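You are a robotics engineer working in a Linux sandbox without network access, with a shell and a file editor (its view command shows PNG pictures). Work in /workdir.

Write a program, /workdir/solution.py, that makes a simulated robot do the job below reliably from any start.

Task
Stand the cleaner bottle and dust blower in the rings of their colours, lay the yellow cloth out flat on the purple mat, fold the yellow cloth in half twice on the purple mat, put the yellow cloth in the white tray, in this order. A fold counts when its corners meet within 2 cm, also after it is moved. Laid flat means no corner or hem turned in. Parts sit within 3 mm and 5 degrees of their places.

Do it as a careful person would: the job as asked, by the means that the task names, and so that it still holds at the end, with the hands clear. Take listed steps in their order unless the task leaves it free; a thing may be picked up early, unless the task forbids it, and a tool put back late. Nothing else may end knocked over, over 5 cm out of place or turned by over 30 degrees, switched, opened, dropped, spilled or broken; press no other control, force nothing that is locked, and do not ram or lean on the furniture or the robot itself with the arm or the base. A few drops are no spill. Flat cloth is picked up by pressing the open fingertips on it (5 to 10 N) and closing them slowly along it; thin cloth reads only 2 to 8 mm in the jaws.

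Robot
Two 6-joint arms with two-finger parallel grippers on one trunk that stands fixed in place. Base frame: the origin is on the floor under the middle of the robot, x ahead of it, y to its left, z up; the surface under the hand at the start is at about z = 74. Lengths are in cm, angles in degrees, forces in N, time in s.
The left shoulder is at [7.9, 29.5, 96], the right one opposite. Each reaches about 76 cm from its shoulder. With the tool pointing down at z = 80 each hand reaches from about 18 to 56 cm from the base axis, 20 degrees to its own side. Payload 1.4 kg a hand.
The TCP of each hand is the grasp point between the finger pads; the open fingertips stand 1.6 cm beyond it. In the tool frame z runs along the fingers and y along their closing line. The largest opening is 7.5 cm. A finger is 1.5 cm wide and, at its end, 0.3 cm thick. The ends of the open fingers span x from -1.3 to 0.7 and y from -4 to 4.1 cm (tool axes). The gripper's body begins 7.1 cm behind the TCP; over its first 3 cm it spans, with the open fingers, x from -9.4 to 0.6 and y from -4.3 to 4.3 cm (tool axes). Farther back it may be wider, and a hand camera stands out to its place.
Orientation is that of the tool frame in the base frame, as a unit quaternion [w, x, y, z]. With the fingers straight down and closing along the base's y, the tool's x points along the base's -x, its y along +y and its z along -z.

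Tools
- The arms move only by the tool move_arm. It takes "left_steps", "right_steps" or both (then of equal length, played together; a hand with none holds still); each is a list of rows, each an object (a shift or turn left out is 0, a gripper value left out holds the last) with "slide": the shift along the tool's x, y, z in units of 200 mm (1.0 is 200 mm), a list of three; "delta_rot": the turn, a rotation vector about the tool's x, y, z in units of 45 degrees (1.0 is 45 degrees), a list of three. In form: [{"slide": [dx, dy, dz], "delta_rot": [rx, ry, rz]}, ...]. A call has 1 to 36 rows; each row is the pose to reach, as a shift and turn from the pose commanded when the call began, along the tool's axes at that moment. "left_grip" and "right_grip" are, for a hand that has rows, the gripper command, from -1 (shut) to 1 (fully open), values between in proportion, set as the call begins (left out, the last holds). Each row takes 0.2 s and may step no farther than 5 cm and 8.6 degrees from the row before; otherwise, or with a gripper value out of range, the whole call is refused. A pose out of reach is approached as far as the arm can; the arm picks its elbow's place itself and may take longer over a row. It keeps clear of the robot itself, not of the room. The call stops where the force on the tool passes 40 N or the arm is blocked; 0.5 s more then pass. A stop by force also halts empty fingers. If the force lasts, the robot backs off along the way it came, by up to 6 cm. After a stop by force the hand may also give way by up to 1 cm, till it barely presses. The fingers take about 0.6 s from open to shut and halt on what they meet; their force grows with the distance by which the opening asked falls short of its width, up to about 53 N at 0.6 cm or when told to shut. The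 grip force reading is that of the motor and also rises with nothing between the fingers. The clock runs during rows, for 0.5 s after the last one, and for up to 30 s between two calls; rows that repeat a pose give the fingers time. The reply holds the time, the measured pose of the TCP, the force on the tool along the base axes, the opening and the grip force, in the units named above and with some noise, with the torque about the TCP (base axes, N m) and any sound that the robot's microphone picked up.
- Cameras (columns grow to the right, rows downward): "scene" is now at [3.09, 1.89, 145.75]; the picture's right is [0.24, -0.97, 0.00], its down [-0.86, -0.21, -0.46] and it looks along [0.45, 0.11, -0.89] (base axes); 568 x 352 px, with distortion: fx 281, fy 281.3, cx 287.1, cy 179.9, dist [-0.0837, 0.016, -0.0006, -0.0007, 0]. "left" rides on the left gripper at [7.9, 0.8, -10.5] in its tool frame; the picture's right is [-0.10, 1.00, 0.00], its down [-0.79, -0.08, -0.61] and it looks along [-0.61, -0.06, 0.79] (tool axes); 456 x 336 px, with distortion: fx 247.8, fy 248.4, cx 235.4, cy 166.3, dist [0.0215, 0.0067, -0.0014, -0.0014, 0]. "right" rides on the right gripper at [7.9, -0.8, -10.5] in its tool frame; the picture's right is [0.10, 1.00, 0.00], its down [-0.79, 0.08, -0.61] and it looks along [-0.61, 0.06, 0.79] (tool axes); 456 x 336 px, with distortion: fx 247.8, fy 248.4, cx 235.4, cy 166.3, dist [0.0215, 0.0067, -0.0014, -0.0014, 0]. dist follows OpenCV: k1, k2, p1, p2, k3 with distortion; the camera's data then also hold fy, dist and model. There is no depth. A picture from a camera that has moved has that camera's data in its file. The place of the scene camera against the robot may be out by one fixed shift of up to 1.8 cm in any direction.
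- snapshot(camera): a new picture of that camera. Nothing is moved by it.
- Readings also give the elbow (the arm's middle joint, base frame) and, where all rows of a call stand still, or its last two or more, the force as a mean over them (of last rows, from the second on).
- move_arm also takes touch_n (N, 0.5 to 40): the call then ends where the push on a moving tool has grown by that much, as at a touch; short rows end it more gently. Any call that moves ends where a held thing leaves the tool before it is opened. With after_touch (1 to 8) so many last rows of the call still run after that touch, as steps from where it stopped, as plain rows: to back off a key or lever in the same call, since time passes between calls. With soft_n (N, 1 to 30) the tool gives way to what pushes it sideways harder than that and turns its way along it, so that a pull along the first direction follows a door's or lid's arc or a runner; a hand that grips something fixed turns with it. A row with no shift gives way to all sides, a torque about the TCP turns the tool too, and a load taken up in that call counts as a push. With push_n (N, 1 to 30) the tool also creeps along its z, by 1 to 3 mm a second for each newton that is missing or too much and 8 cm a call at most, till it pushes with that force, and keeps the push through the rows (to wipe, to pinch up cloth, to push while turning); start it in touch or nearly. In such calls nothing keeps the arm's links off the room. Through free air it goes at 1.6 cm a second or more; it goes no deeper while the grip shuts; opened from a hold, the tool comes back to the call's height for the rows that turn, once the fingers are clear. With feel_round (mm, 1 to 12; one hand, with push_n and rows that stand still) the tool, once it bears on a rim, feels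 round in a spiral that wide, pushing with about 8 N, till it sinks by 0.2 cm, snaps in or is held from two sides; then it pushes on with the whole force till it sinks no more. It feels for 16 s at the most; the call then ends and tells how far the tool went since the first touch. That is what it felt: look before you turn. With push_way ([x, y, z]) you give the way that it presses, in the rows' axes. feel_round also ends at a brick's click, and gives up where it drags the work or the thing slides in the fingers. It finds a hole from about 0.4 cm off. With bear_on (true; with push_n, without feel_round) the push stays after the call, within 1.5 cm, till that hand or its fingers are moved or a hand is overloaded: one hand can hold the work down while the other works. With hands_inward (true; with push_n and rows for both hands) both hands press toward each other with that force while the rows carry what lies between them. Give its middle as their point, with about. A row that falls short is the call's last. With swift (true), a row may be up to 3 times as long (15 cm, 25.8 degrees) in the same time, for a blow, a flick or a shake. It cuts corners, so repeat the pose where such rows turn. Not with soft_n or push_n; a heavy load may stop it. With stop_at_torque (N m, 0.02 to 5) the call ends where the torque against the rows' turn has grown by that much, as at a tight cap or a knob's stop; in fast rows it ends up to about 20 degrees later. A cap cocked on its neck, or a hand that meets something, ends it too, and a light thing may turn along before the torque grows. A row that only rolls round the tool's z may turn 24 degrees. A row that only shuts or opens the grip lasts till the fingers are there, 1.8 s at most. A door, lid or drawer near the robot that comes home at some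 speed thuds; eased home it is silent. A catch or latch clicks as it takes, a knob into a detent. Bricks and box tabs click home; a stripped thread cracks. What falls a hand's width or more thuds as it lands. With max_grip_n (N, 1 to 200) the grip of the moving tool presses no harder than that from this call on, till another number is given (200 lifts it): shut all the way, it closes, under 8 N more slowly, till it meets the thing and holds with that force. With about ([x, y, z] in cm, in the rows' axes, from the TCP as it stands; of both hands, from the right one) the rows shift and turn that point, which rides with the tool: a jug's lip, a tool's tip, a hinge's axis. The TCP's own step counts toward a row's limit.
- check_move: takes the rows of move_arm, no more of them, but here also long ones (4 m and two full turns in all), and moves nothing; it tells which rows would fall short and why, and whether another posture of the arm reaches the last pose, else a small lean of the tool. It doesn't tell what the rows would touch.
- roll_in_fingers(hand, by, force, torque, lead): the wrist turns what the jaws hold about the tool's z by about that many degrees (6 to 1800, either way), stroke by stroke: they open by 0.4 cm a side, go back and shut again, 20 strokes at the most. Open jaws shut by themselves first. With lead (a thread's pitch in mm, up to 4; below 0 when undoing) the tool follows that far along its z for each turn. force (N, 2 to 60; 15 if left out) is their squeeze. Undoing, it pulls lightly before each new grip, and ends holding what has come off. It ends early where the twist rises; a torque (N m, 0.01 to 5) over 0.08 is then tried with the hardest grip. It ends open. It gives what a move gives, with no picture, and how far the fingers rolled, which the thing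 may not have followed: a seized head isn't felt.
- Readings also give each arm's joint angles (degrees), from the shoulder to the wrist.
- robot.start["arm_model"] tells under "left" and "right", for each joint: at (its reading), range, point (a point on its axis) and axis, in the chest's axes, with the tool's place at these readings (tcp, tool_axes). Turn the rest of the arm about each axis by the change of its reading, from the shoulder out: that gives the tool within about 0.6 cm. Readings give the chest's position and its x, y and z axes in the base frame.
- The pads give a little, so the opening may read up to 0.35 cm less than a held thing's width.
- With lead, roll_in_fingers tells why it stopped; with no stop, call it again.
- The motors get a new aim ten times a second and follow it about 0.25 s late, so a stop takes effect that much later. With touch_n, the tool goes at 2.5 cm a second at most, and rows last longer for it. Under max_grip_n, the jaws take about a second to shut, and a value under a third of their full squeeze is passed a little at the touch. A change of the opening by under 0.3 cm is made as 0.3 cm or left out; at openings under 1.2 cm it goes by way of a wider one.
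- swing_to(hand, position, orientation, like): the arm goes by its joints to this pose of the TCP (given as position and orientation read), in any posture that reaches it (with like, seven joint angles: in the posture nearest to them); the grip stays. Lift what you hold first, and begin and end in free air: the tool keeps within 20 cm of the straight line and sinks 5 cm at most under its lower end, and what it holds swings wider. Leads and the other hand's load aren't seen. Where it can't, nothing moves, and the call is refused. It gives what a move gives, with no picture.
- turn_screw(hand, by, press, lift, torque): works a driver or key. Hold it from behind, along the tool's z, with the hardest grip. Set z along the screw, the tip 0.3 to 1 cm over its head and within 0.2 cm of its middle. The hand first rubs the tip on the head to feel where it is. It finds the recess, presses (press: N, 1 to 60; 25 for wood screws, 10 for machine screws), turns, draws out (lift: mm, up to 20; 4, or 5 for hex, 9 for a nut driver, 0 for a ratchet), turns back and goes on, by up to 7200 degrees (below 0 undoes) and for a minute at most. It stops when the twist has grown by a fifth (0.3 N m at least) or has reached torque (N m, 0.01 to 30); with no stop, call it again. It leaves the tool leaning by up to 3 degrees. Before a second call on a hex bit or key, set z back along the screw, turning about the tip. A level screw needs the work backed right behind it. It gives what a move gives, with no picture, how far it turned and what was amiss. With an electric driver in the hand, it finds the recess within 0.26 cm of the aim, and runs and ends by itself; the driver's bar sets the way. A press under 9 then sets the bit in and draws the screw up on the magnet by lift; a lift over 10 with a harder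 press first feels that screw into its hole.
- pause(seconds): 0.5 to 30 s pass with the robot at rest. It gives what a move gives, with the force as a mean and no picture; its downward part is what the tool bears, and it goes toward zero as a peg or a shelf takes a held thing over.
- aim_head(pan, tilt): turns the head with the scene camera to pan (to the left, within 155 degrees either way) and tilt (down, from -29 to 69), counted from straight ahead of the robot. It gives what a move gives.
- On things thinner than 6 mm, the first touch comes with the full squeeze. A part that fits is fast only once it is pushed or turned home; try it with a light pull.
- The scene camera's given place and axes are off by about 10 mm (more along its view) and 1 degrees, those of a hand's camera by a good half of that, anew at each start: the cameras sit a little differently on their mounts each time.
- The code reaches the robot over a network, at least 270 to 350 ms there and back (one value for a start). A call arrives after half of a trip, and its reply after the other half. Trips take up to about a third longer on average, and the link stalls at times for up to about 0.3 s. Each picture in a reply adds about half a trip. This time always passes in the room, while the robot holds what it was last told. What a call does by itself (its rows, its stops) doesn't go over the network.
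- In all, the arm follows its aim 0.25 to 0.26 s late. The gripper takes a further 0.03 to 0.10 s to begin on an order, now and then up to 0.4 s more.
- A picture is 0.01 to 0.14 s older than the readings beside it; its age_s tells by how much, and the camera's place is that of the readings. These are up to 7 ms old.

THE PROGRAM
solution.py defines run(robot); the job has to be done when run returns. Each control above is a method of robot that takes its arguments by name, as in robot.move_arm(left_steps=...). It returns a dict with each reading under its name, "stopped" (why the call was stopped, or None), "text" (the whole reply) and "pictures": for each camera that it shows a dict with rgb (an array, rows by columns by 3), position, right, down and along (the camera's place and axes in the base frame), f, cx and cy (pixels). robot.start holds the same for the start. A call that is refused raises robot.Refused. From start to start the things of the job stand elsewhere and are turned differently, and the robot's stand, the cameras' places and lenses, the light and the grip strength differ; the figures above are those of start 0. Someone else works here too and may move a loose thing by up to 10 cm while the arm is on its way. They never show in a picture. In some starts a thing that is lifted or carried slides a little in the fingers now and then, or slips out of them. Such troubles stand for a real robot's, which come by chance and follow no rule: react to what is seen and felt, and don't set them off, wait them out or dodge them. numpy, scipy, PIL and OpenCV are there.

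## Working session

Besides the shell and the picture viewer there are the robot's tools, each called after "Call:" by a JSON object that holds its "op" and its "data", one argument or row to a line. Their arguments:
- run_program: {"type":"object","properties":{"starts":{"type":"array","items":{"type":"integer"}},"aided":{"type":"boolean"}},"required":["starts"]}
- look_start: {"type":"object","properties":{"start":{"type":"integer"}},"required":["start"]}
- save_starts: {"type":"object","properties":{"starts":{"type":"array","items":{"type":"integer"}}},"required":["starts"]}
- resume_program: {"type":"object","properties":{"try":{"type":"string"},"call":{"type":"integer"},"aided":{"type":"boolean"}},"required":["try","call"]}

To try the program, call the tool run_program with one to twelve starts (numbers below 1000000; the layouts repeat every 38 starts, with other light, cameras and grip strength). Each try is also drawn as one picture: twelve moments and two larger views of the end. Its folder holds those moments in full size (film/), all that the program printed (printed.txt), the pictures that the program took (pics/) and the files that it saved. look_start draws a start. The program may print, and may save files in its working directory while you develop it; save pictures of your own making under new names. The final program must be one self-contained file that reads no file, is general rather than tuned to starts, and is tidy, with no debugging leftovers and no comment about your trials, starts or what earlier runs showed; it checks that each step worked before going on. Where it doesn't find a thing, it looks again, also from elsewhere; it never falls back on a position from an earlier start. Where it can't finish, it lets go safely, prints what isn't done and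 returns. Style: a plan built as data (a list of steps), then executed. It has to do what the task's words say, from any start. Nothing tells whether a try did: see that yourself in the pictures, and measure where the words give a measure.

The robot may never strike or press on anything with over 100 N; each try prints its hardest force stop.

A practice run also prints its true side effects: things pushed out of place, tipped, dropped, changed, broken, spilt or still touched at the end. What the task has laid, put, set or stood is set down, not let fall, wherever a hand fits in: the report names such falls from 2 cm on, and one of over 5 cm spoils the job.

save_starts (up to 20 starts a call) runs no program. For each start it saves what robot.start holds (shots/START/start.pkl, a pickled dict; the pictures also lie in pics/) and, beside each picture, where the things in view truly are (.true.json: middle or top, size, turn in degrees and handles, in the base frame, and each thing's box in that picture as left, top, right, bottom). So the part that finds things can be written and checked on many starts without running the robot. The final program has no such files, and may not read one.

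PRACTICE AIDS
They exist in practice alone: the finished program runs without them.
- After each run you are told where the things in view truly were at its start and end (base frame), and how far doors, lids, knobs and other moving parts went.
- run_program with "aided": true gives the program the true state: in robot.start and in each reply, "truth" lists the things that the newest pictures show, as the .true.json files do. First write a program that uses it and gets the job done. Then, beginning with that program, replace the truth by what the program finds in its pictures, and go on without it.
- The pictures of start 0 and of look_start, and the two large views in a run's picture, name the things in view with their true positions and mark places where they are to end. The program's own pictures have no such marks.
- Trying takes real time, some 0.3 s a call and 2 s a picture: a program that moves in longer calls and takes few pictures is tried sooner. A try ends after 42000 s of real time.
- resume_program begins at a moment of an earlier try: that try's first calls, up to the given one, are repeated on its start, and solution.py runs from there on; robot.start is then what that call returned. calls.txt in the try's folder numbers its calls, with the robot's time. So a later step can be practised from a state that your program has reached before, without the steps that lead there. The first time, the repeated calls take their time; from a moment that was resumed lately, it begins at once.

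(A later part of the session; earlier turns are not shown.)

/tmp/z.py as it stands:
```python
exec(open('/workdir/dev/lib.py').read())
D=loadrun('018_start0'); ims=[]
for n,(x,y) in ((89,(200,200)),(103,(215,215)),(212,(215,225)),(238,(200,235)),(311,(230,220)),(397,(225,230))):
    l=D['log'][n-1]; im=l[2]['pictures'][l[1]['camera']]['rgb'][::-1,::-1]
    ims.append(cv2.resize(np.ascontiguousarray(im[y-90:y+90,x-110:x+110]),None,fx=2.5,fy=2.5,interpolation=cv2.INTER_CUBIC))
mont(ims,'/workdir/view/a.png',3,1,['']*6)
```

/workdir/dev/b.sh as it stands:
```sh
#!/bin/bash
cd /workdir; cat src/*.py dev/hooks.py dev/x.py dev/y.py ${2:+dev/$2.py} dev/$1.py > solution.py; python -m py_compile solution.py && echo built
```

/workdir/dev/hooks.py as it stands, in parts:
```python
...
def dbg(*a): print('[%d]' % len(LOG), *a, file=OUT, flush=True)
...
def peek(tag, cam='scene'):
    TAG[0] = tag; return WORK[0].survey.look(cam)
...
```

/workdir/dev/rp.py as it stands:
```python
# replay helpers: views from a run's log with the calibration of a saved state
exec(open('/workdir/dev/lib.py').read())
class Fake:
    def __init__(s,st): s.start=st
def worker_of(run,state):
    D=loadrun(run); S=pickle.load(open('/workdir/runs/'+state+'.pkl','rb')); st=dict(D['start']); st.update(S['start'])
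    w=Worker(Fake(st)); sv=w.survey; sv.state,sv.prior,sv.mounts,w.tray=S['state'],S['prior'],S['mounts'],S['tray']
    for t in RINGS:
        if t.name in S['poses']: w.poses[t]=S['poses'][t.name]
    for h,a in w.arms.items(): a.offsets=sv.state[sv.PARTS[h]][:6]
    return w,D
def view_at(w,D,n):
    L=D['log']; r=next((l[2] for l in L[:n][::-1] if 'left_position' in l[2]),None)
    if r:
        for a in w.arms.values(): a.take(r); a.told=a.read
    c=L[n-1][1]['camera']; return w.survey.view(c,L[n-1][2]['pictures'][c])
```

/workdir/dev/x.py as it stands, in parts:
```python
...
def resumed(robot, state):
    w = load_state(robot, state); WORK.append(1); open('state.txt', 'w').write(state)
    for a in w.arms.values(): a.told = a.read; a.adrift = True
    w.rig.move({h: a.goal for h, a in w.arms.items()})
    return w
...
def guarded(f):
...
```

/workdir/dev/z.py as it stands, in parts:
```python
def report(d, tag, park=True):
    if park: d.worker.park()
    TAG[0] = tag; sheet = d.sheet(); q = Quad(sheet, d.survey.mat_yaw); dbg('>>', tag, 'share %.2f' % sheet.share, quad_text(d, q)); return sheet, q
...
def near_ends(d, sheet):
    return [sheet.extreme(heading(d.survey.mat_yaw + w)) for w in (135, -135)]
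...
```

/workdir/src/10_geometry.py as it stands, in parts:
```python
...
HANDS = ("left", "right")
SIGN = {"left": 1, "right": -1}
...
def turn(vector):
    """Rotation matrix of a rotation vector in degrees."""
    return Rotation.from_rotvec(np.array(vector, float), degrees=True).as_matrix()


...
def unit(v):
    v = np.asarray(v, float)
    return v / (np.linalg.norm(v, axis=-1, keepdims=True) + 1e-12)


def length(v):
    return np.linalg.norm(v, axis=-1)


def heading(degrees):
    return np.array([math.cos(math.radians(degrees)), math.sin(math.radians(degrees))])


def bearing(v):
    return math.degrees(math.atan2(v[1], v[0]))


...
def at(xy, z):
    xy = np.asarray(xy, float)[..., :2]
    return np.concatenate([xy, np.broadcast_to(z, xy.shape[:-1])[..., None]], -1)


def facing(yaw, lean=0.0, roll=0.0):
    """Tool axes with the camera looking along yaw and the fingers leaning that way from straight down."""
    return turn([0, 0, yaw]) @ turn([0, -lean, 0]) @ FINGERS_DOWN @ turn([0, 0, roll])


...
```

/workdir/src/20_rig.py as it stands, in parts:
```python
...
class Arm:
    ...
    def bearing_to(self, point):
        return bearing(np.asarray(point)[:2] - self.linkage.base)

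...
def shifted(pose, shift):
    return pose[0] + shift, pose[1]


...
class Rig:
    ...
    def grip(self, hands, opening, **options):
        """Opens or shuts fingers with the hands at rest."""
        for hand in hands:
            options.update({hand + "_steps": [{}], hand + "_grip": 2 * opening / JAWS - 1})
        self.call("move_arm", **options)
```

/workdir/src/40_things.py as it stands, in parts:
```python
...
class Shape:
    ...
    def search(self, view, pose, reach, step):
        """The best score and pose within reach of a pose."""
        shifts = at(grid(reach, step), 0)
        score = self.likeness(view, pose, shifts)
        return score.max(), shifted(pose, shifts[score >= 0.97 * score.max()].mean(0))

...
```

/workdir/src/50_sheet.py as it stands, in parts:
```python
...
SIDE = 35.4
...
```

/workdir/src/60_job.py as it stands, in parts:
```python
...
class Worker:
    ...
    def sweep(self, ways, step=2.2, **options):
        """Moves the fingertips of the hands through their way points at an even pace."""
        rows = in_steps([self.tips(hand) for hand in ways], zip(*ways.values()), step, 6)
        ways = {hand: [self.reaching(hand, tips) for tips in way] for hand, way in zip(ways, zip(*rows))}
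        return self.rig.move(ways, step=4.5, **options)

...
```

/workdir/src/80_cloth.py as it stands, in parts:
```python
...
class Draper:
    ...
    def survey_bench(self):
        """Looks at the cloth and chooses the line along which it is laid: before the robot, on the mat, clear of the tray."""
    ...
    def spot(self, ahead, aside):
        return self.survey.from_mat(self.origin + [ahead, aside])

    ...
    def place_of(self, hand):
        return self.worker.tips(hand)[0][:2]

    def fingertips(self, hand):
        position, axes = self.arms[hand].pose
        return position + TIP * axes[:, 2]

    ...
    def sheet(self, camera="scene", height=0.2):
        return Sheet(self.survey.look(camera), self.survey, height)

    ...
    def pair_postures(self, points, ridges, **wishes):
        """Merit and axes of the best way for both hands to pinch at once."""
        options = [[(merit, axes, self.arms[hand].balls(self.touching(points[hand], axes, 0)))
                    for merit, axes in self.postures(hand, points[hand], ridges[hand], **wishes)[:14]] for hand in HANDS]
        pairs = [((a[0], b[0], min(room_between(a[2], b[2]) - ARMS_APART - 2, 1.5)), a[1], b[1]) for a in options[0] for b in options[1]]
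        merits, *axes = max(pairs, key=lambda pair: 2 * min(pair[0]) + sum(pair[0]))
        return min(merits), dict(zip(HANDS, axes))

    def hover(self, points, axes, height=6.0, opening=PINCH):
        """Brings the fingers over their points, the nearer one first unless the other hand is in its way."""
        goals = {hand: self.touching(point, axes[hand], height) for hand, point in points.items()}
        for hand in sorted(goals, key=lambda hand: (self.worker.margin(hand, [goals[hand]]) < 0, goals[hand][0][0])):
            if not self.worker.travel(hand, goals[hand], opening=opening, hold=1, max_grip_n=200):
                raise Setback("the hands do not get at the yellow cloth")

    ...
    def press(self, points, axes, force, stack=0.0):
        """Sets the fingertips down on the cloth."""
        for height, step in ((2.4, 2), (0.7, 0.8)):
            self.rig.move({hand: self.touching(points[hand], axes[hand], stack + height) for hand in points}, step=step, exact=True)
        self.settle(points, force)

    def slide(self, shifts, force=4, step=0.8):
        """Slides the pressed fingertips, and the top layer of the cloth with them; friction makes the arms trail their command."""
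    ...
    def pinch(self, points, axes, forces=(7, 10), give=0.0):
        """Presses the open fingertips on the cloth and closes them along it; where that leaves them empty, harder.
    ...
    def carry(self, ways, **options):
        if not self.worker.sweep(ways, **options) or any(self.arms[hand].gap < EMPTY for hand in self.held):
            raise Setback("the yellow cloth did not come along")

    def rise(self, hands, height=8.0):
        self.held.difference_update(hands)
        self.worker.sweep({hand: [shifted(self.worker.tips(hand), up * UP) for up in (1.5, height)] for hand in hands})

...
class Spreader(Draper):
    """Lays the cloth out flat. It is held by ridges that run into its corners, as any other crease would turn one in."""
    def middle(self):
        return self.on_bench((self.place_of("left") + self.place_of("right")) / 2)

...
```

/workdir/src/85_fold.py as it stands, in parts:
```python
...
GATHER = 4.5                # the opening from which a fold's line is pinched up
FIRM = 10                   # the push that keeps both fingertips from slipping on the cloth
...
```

View /workdir/view/a.png

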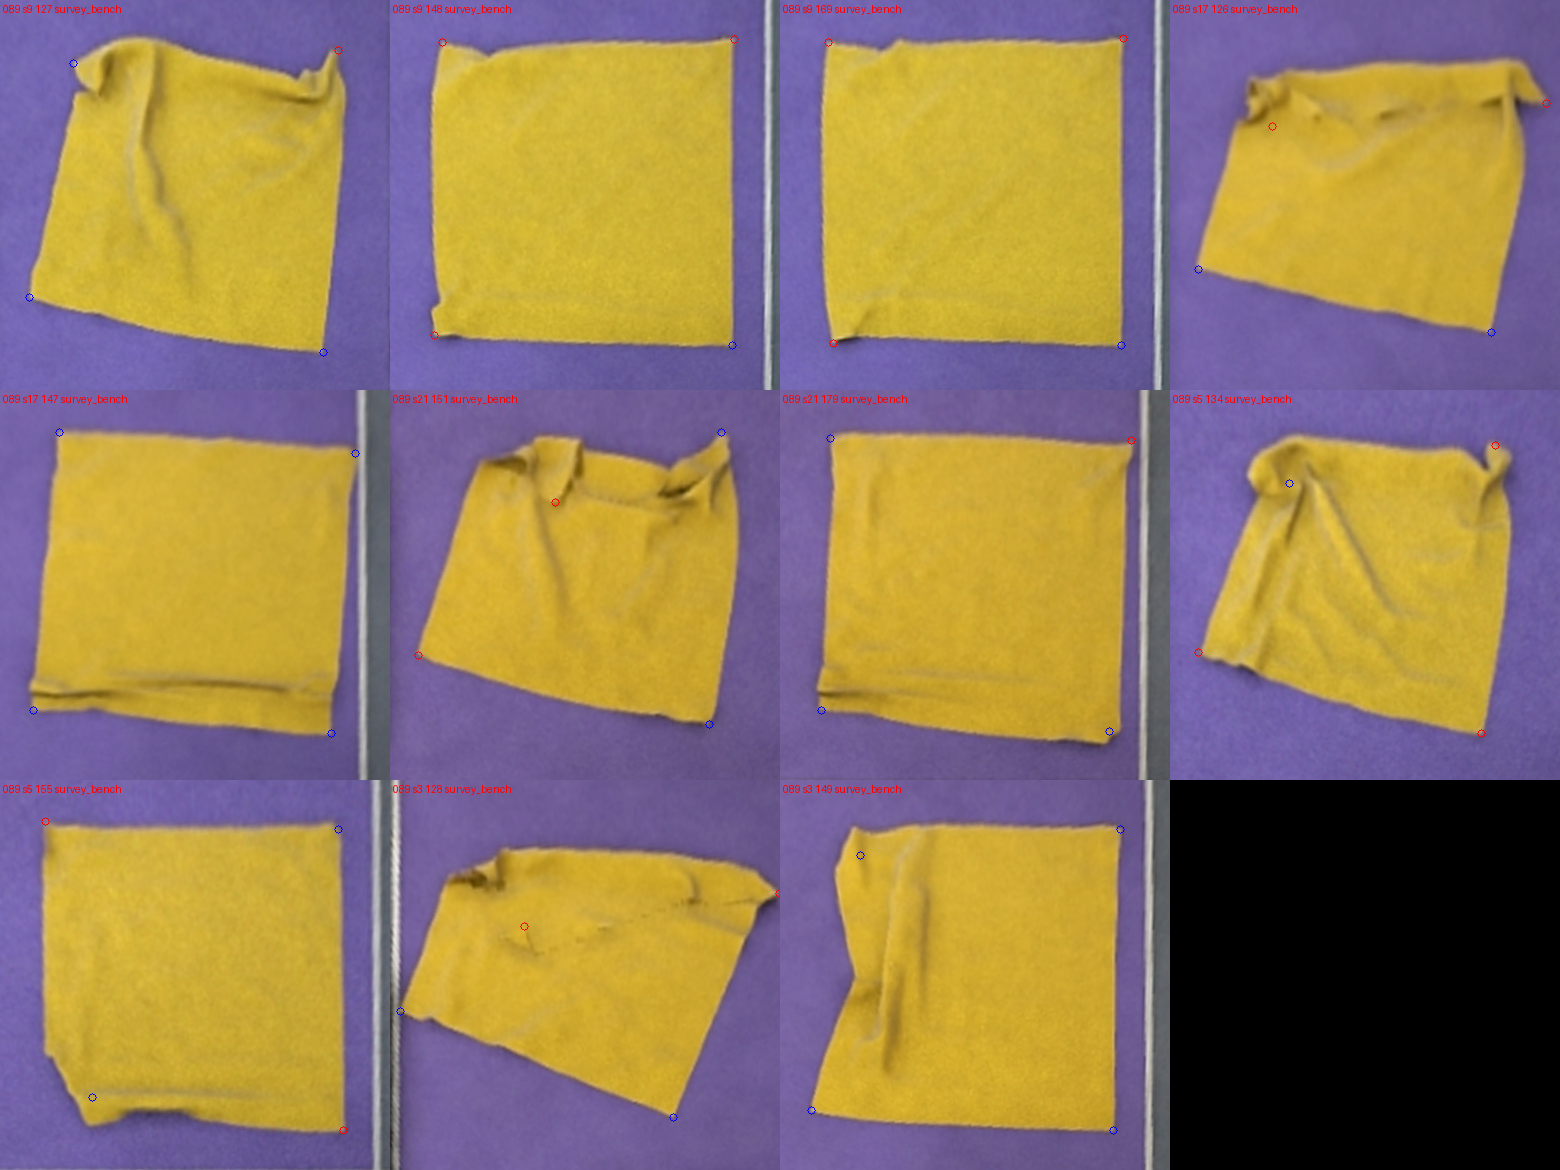

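```bash
cd /workdir; cat >> dev/z.py <<'E'
def pair_rows(d, rows, **options):
    "rows: ahead, height, span, tilt toward the robot"
    hinge = at(heading(d.survey.mat_yaw + 90), 0)
    def one(h, x, z, span, tilt):
        p, A = d.tips(h, x, SIGN[h] * span / 2, z, -90 * SIGN[h], 8); return p, turn(hinge * tilt) @ A
    d.carry({h: [one(h, *r) for r in rows] for h in HANDS}, **options)
def zlay(d, sheet, ends, m, nudge, tilt, clear=3.5, watch=False):
    n = round(m / sheet.SPACING); N = len(sheet.points)
    edge = {h: sheet.points[(k - SIGN[h] * n) % N] for h, k in zip(HANDS, ends)}
    left = unit(edge['left'] - edge['right'])
    points = {h: edge[h] - 1.5 * s * left for h, s in SIGN.items()}
    axes = {h: facing(bearing(-s * left), 8) for h, s in SIGN.items()}
    d.hover(points, axes, 4, GATHER); d.pinch(points, axes, (FIRM, FIRM))
    apart = length(d.place_of('left') - d.place_of('right')); span = min(apart + 2, SIDE - 2.5); L = SIDE - m
    dbg('   apart %.1f span %.1f' % (apart, span))
    mid = d.middle(); h = m - 2 + clear + 2; x = 62.5 - L + .55 * h
    pair_rows(d, [(mid[0] + 6, 12, apart, 0), (58, L + 3, span, 0), (67, L + 2, span, 0)], hold=3)
    pair_rows(d, [(66, L - 1.5, span, 0), (66 - (L - h) - 1, h + 1, span, tilt), (x, h, span, tilt)], step=1.8)
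    if watch: peek('dragged'); peek('dragged', 'left'); dbg('   span %.1f' % length(d.fingertips('left') - d.fingertips('right')), [d.arms[k].force for k in HANDS])
    pair_rows(d, [(x + 0.5, m, span, tilt), (x + nudge, 2.2, span, tilt)], step=1.2)
    if watch: peek('zed'); peek('zed', 'left')
    d.rig.grip(HANDS, 3); d.worker.sweep({k: [shifted(d.worker.tips(k), at(heading(d.survey.mat_yaw) * tilt / 15, 2.5))] for k in HANDS}); d.rise(HANDS)
def pull_out(d, sheet, ends, back=27.1):
    tips = sheet.points[ends]; square = np.array([d.spot(back, s * SIDE / 2) for s in (1, -1)])
    out = np.array([heading(d.survey.mat_yaw + w) for w in (135, -135)])
    points, shifts = tips - 2.6 * out, square + 0.5 * out - tips
    e = dict(zip(HANDS, points + shifts))
    merit, axes = d.pair_postures(e, {h: heading(d.arms[h].bearing_to(p)) for h, p in e.items()}, twists=(0, 25, -25, 50, -50))
    d.hover(dict(zip(HANDS, points)), axes, 5, 0); d.press(dict(zip(HANDS, points)), axes, 4, 0.3)
    left = heading(d.survey.mat_yaw + 90); first = (shifts @ left)[:, None] * left
    d.slide(dict(zip(HANDS, first))); d.slide(dict(zip(HANDS, shifts - first))); d.rise(HANDS, 6)
E
cat > dev/e85.py <<'E'
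def go(robot):
    w = resumed(robot, '089_start9/stood'); d = Spreader(w); d.survey_bench(); sheet, q = report(d, 'start')
    for m, nudge, tilt in ((5.5, 3, 30), (5.5, 3, 30), (9, 10, 15)):
        zlay(d, sheet, near_ends(d, sheet), m, nudge, tilt, watch=True); sheet, q = report(d, 'zlaid%d' % m)
        pull_out(d, sheet, near_ends(d, sheet)); sheet, q = report(d, 'pulled%d' % m)
run = guarded(go)
E
bash dev/b.sh e85 z
```

```text
built
```

Call:
{"op": "resume_program", "data": {
  "try": "089_start9",
  "call": 127,
  "aided": true
}}

```text
start 9: the program ran to its end; ended at 508 s after 121 calls; force stops 0; side effects: none; picture: runs/115_start9/film.png
truly, at the start (base frame, cm): blue screen cleaner bottle middle [41.1, 13.7, 81.2], turned -42.0 degrees; red dust blower middle [38.4, 1.0, 80.4], turned -60.0 degrees; yellow cloth middle [43.7, -37.0, 76.0], its own corners [[39.2, -33.6, 74.1], [36.5, -43.1, 74.1], [51.5, -36.6, 74.1], [42.5, -29.6, 76.3]], 24% lying open; purple mat top [49.6, 3.6, 74.0], turned -90.0 degrees; white tray top [31.8, 41.9, 74.4], turned -90.0 degrees; white tray middle [35.6, 41.9, 75.8], turned -90.0 degrees; red-taped hard disk middle [32.6, 69.8, 79.6], turned -90.0 degrees; disk holder middle [32.6, 69.8, 75.6], turned -90.0 degrees; hard disk middle [32.6, 83.2, 80.4], turned -90.0 degrees
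truly, at the end (base frame, cm): blue screen cleaner bottle middle [48.0, 46.9, 81.6], turned 8.0 degrees; red dust blower middle [48.2, 36.9, 80.8], turned 20.0 degrees; yellow cloth middle [32.4, -0.1, 74.3], its own corners [[25.5, 17.4, 74.4], [43.7, 17.0, 74.1], [41.9, -18.7, 74.1], [27.2, -17.8, 74.6]], 50% lying open; purple mat top [49.6, 3.6, 74.0], turned -90.0 degrees; white tray top [31.8, 41.9, 74.4], turned -90.0 degrees; white tray middle [35.6, 41.9, 75.8], turned -90.0 degrees; red-taped hard disk middle [32.6, 69.8, 79.6], turned -90.0 degrees; disk holder middle [32.6, 69.8, 75.6], turned -90.0 degrees
```

```bash
cd /workdir; R=$(ls runs | tail -1); cat runs/$R/dbg.txt; python dev/tv.py x.9 c6 mark w26 $R 'dr*' 'z*' 'pu*'
```

```text
[2]   <survey_bench> t=251 open 0.84 top 3.3 (38.0 21.6 0.1) (65.6 16.4 0.1) (66.4 -14.8 0.9) (31.5 -13.1 0.1) sides [28.1 31.2 35.  35.3]
[3]   <start> t=251 open 0.84 top 3.3 (38.0 21.6 0.1) (65.6 16.4 0.1) (66.4 -14.8 0.9) (31.5 -13.1 0.1) sides [28.1 31.2 35.  35.3]
[3] >> start share 0.87 ang [ 99.  61. 107. 110.] tipsides [35.1 30.6 28.4 34.6] sides [33.1 31.  31.9 35.6] ragged 3.0 blunt [1.1 0.5 1.7 0.7] dents [0.  2.8 0.5 0. ] mid [50.   1.8] yaw -10
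[11]    pinched left [42.9 18.9] yaw -100 lean 8 gap 0.22 right [ 37.2 -12.1] yaw 80 lean 8 gap 0.22
[11]    apart 31.4 span 32.9
[14]   <dragged> t=285 open 0.78 top 10.4 (36.0 17.7 5.2) (63.0 18.6 0.5) (64.3 -16.4 0.6) (35.1 -17.6 6.5) sides [27.4 35.  29.8 35.3]
[15]    span 33.0 [array([ 3.9, -1.1, -0.8]), array([ 3.3,  0.6, -1. ])]
[17]   <zed> t=288 open 0.75 top 3.8 (37.8 17.5 0.1) (63.0 18.6 0.5) (64.3 -16.4 0.6) (37.2 -17.5 0.8) sides [25.2 35.  27.1 35. ]
[23]   <zlaid5> t=299 open 0.76 top 2.1 (36.4 17.2 0.6) (63.0 18.6 0.5) (64.3 -16.4 0.6) (37.0 -17.7 0.2) sides [26.6 35.  27.3 34.9]
[23] >> zlaid5 share 0.76 ang [103.  88. 101. 112.] tipsides [27.3 34.7 26.2 34.7] sides [27.8 35.1 26.3 35.9] ragged 1.4 blunt [0.8 0.1 0.4 0.8] dents [0.  0.3 0.  1.3] mid [50.   0.8] yaw 1
[30]    slide left [38. 15.] by [0.  0.8] right [ 39. -16.] by [-0.  -0.6]
[35]    slide left [39. 16.] by [-9.9  0. ] right [ 39. -16.] by [-10.4   0. ]
[43]   <pulled5> t=335 open 0.98 top 1.4 (26.9 17.3 0.1) (62.4 18.3 0.5) (62.9 -17.1 0.5) (27.1 -17.6 0.1) sides [35.5 35.4 35.8 34.9]
[43] >> pulled5 share 1.00 ang [ 94.  91. 100. 100.] tipsides [35.5 35.1 35.1 34.9] sides [35.9 35.5 34.6 35.5] ragged 1.3 blunt [0.3 0.1 0.4 0.2] dents [0.1 0.1 0.  1.7] mid [45.   0.5] yaw -0
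[51]    pinched left [32.6 16.5] yaw -90 lean 8 gap 0.24 right [ 32.8 -15.9] yaw 90 lean 8 gap 0.22
[51]    apart 32.3 span 32.9
[54]   <dragged> t=369 open 0.79 top 10.6 (35.7 17.5 5.7) (62.8 18.7 0.1) (64.3 -16.6 0.1) (34.9 -17.7 6.6) sides [27.7 35.3 30.1 35.2]
[55]    span 33.1 [array([-2. ,  1.5,  0.6]), array([ 4.6,  0.9, -1.3])]
[57]   <zed> t=373 open 0.76 top 3.9 (36.8 17.3 0.4) (62.8 18.7 0.1) (64.3 -16.6 0.1) (37.1 -17.5 0.8) sides [26.  35.3 27.2 34.8]
[63]   <zlaid5> t=383 open 0.77 top 1.8 (36.2 17.2 0.1) (62.8 18.7 0.1) (64.3 -16.6 0.1) (36.6 -17.8 0.1) sides [26.6 35.3 27.7 35. ]
[63] >> zlaid5 share 0.77 ang [102.  98. 104. 112.] tipsides [27.3 34.9 26.2 34.6] sides [28.4 35.4 26.2 35.8] ragged 1.0 blunt [0.9 0.3 0.5 0.7] dents [0.  0.  0.  1.1] mid [49.9  0.7] yaw 0
[70]    slide left [38. 15.] by [0.  0.9] right [ 39. -16.] by [-0.  -0.6]
[76]    slide left [38. 16.] by [-9.6  0. ] right [ 39. -16.] by [-9.9  0. ]
[84]   <pulled5> t=420 open 0.98 top 0.5 (27.1 17.9 0.1) (62.5 18.3 0.1) (62.9 -17.2 0.1) (27.1 -17.6 0.1) sides [35.4 35.5 35.8 35.5]
[84] >> pulled5 share 1.01 ang [ 95.  99. 103.  99.] tipsides [35.4 34.9 35.1 35.3] sides [35.8 35.5 35.4 35.8] ragged 0.3 blunt [0.2 0.3 0.5 0.3] dents [0. 0. 0. 0.] mid [44.9  0.5] yaw 0
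[92]    pinched left [36.2 16.7] yaw -90 lean 8 gap 0.22 right [ 36.1 -15.9] yaw 90 lean 8 gap 0.22
[92]    apart 32.5 span 32.9
[95]   <dragged> t=457 open 0.58 top 13.9 (42.7 17.0 5.4) (62.9 17.2 0.1) (62.1 -18.2 0.1) (41.1 -17.6 6.7) sides [20.9 35.4 22.  34.7]
[96]    span 32.9 [array([ 5.4, -1.9, -0.1]), array([ 3.9,  0.1, -0.8])]
[98]   <zed> t=462 open 0.47 top 3.5 (46.5 17.0 1.8) (62.9 17.2 0.1) (62.1 -18.2 0.1) (48.0 -18.1 0.8) sides [16.5 35.4 14.1 35.1]
[104]   <zlaid9> t=472 open 0.47 top 2.4 (46.7 17.1 1.7) (62.9 17.2 0.1) (62.1 -18.2 0.1) (47.8 -18.1 0.7) sides [16.3 35.4 14.3 35.2]
[104] >> zlaid9 share 0.46 ang [ 94.  99. 103.  97.] tipsides [16.  34.7 15.8 35.6] sides [16.3 35.3 16.1 35.9] ragged 0.3 blunt [0.1 0.3 0.4 0.3] dents [0. 0. 0. 0.] mid [54.4 -0.2] yaw -1
[111]    slide left [49. 16.] by [0.  0.3] right [ 48. -16.] by [-0.  -0.2]
[113]    slide left [49. 16.] by [-20.2   0. ] right [ 48. -16.] by [-19.3   0. ]
[121]   <pulled9> t=507 open 0.50 top 2.3 (26.4 17.1 0.4) (44.6 16.7 0.1) (42.8 -19.0 0.1) (28.1 -18.1 0.6) sides [18.2 35.7 14.7 35.2]
[121] >> pulled9 share 0.49 ang [108.  98. 101. 103.] tipsides [15.5 35.5 17.4 34.7] sides [16.3 35.7 18.2 36. ] ragged 0.5 blunt [0.5 0.5 0.5 0.7] dents [0. 0. 0. 0.] mid [35.2 -0.5] yaw -1
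[121] == END t=507
```

View /workdir/view/a.png

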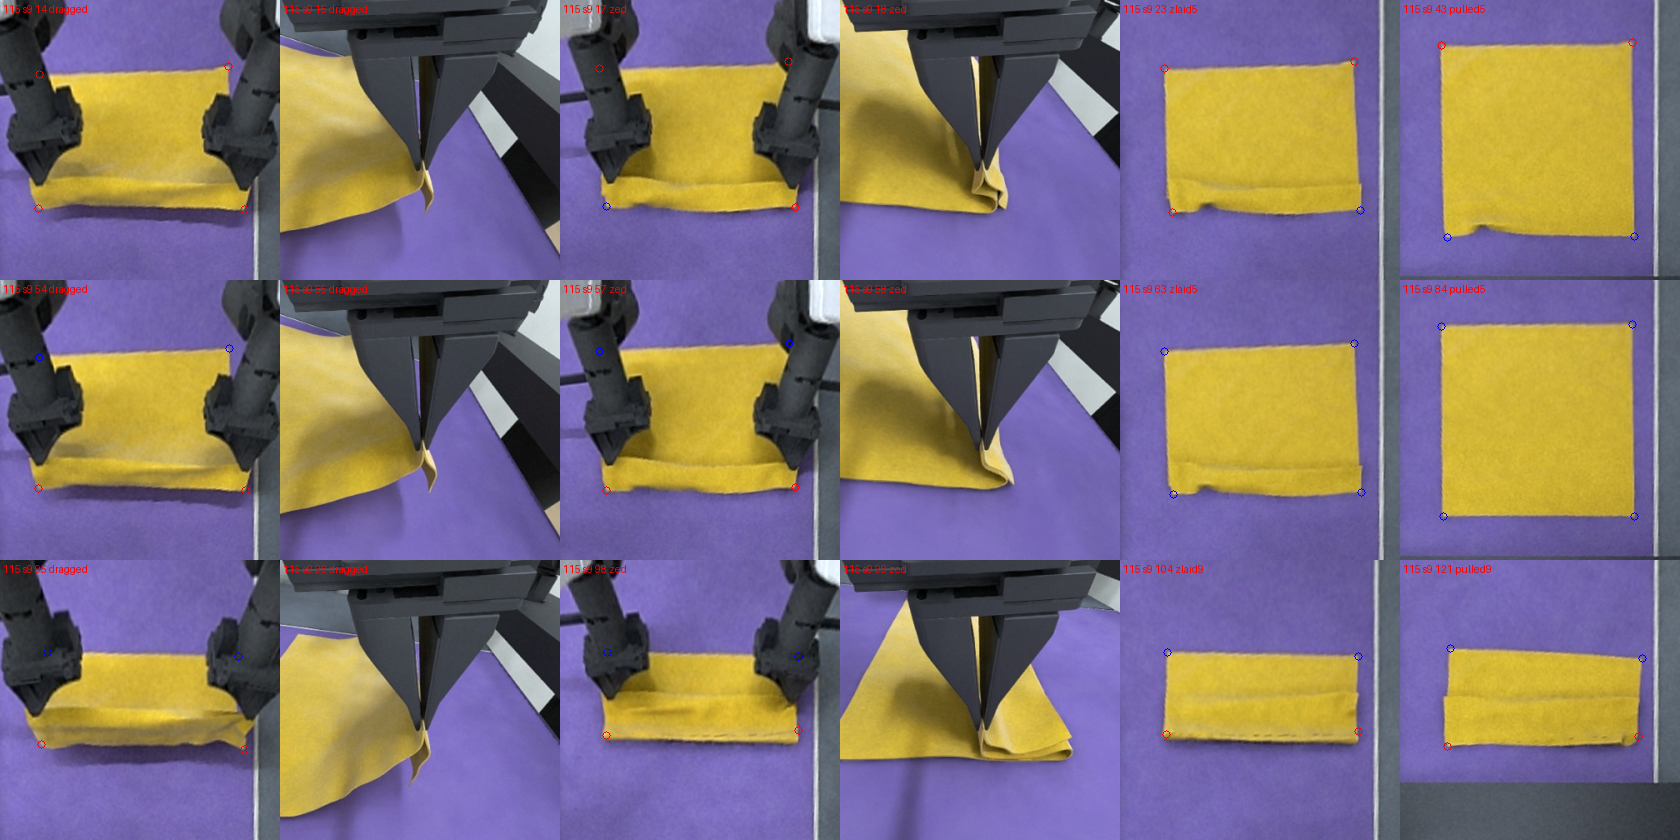

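```bash
cd /workdir; for r in $(ls -d runs/089_*); do echo "$r: $(grep -E '^\[[0-9]+\] -- (trail|lay_|fetch|open)|SETBACK' $r/dbg.txt | head -7 | sed -E 's/\(.*//; s/ t=.*//; s/ +/ /g' | tr '\n' ';' | cut -c1-230)"; done; python - <<'E'
import pickle,glob,re
spec=[]
for r in sorted(glob.glob('/workdir/runs/089_*')):
    D=pickle.load(open(r+'/log.pkl','rb')); txt=open(r+'/dbg.txt').read()
    m=re.search(r'\[(\d+)\] -- lay_forward',txt)
    if not m: continue
    k=int(m.group(1)); L=D['log']
    sc=[n for t,n in D['extra'] if L[n-1][1]['camera']=='scene']
    spec.append(r.split('/')[-1]+':%d,%d'%([n for n in sc if n<=k][-1],[n for n in sc if n>k][0]))
open('/tmp/spec','w').write(' '.join(spec))
E
python dev/tv.py x.85 c6 mark w28 $(cat /tmp/spec)
```

```text
runs/089_start1: [86] -- open_out ;[94] -- trail ;[109] -- trail ;[119] -- lay_forward ;[136] -- lay_forward ;[153] -- lay_forward ;[170] -- lay_forward ;
runs/089_start12: 
runs/089_start13: [87] -- open_out ;[95] -- trail ;[110] -- trail ;[121] -- lay_forward ;[128] -- open_out ;[136] -- trail ;[151] -- trail ;
runs/089_start17: [86] -- open_out ;[94] -- trail ;[109] -- trail ;[119] -- lay_forward ;[134] -- lay_backward ;[155] -- lay_backward ;[176] -- lay_backward ;
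runs/089_start2: [88] -- open_out ;[96] -- trail ;[105] !! SETBACK the yellow cloth is not where it was seen extreme<pinch_tip<open_out<g;[109] -- open_out ;[117] -- trail ;[128] -- lay_forward ;[146] -- lay_forward ;
runs/089_start21: [104] -- open_out ;[112] -- trail ;[127] -- trail ;[144] -- lay_forward ;[166] -- lay_backward ;[187] -- lay_backward ;[208] -- lay_backward ;
runs/089_start27: [95] -- open_out ;[103] -- trail ;[118] -- trail ;[129] -- lay_forward ;[136] -- open_out ;[144] -- trail ;[154] -- lay_forward ;
runs/089_start3: [87] -- open_out ;[95] -- trail ;[110] -- trail ;[121] -- lay_forward ;[136] -- lay_backward ;[157] -- lay_backward ;[177] -- lay_backward ;
runs/089_start34: [95] -- open_out ;[103] -- trail ;[118] -- trail ;[129] -- lay_forward ;[144] -- lay_backward ;[165] -- lay_backward ;[178] -- open_out ;
runs/089_start5: [87] -- open_out ;[95] -- trail ;[117] -- trail ;[127] -- lay_forward ;[142] -- lay_backward ;[165] -- lay_forward ;[182] -- lay_forward ;
runs/089_start8: [97] -- open_out ;[105] -- trail ;[120] -- trail ;[130] -- lay_forward ;[137] -- open_out ;[152] -- trail ;[167] -- trail ;
runs/089_start9: [86] -- open_out ;[94] -- trail ;[109] -- trail ;[120] -- lay_forward ;[135] -- lay_backward ;[156] -- lay_backward ;
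```

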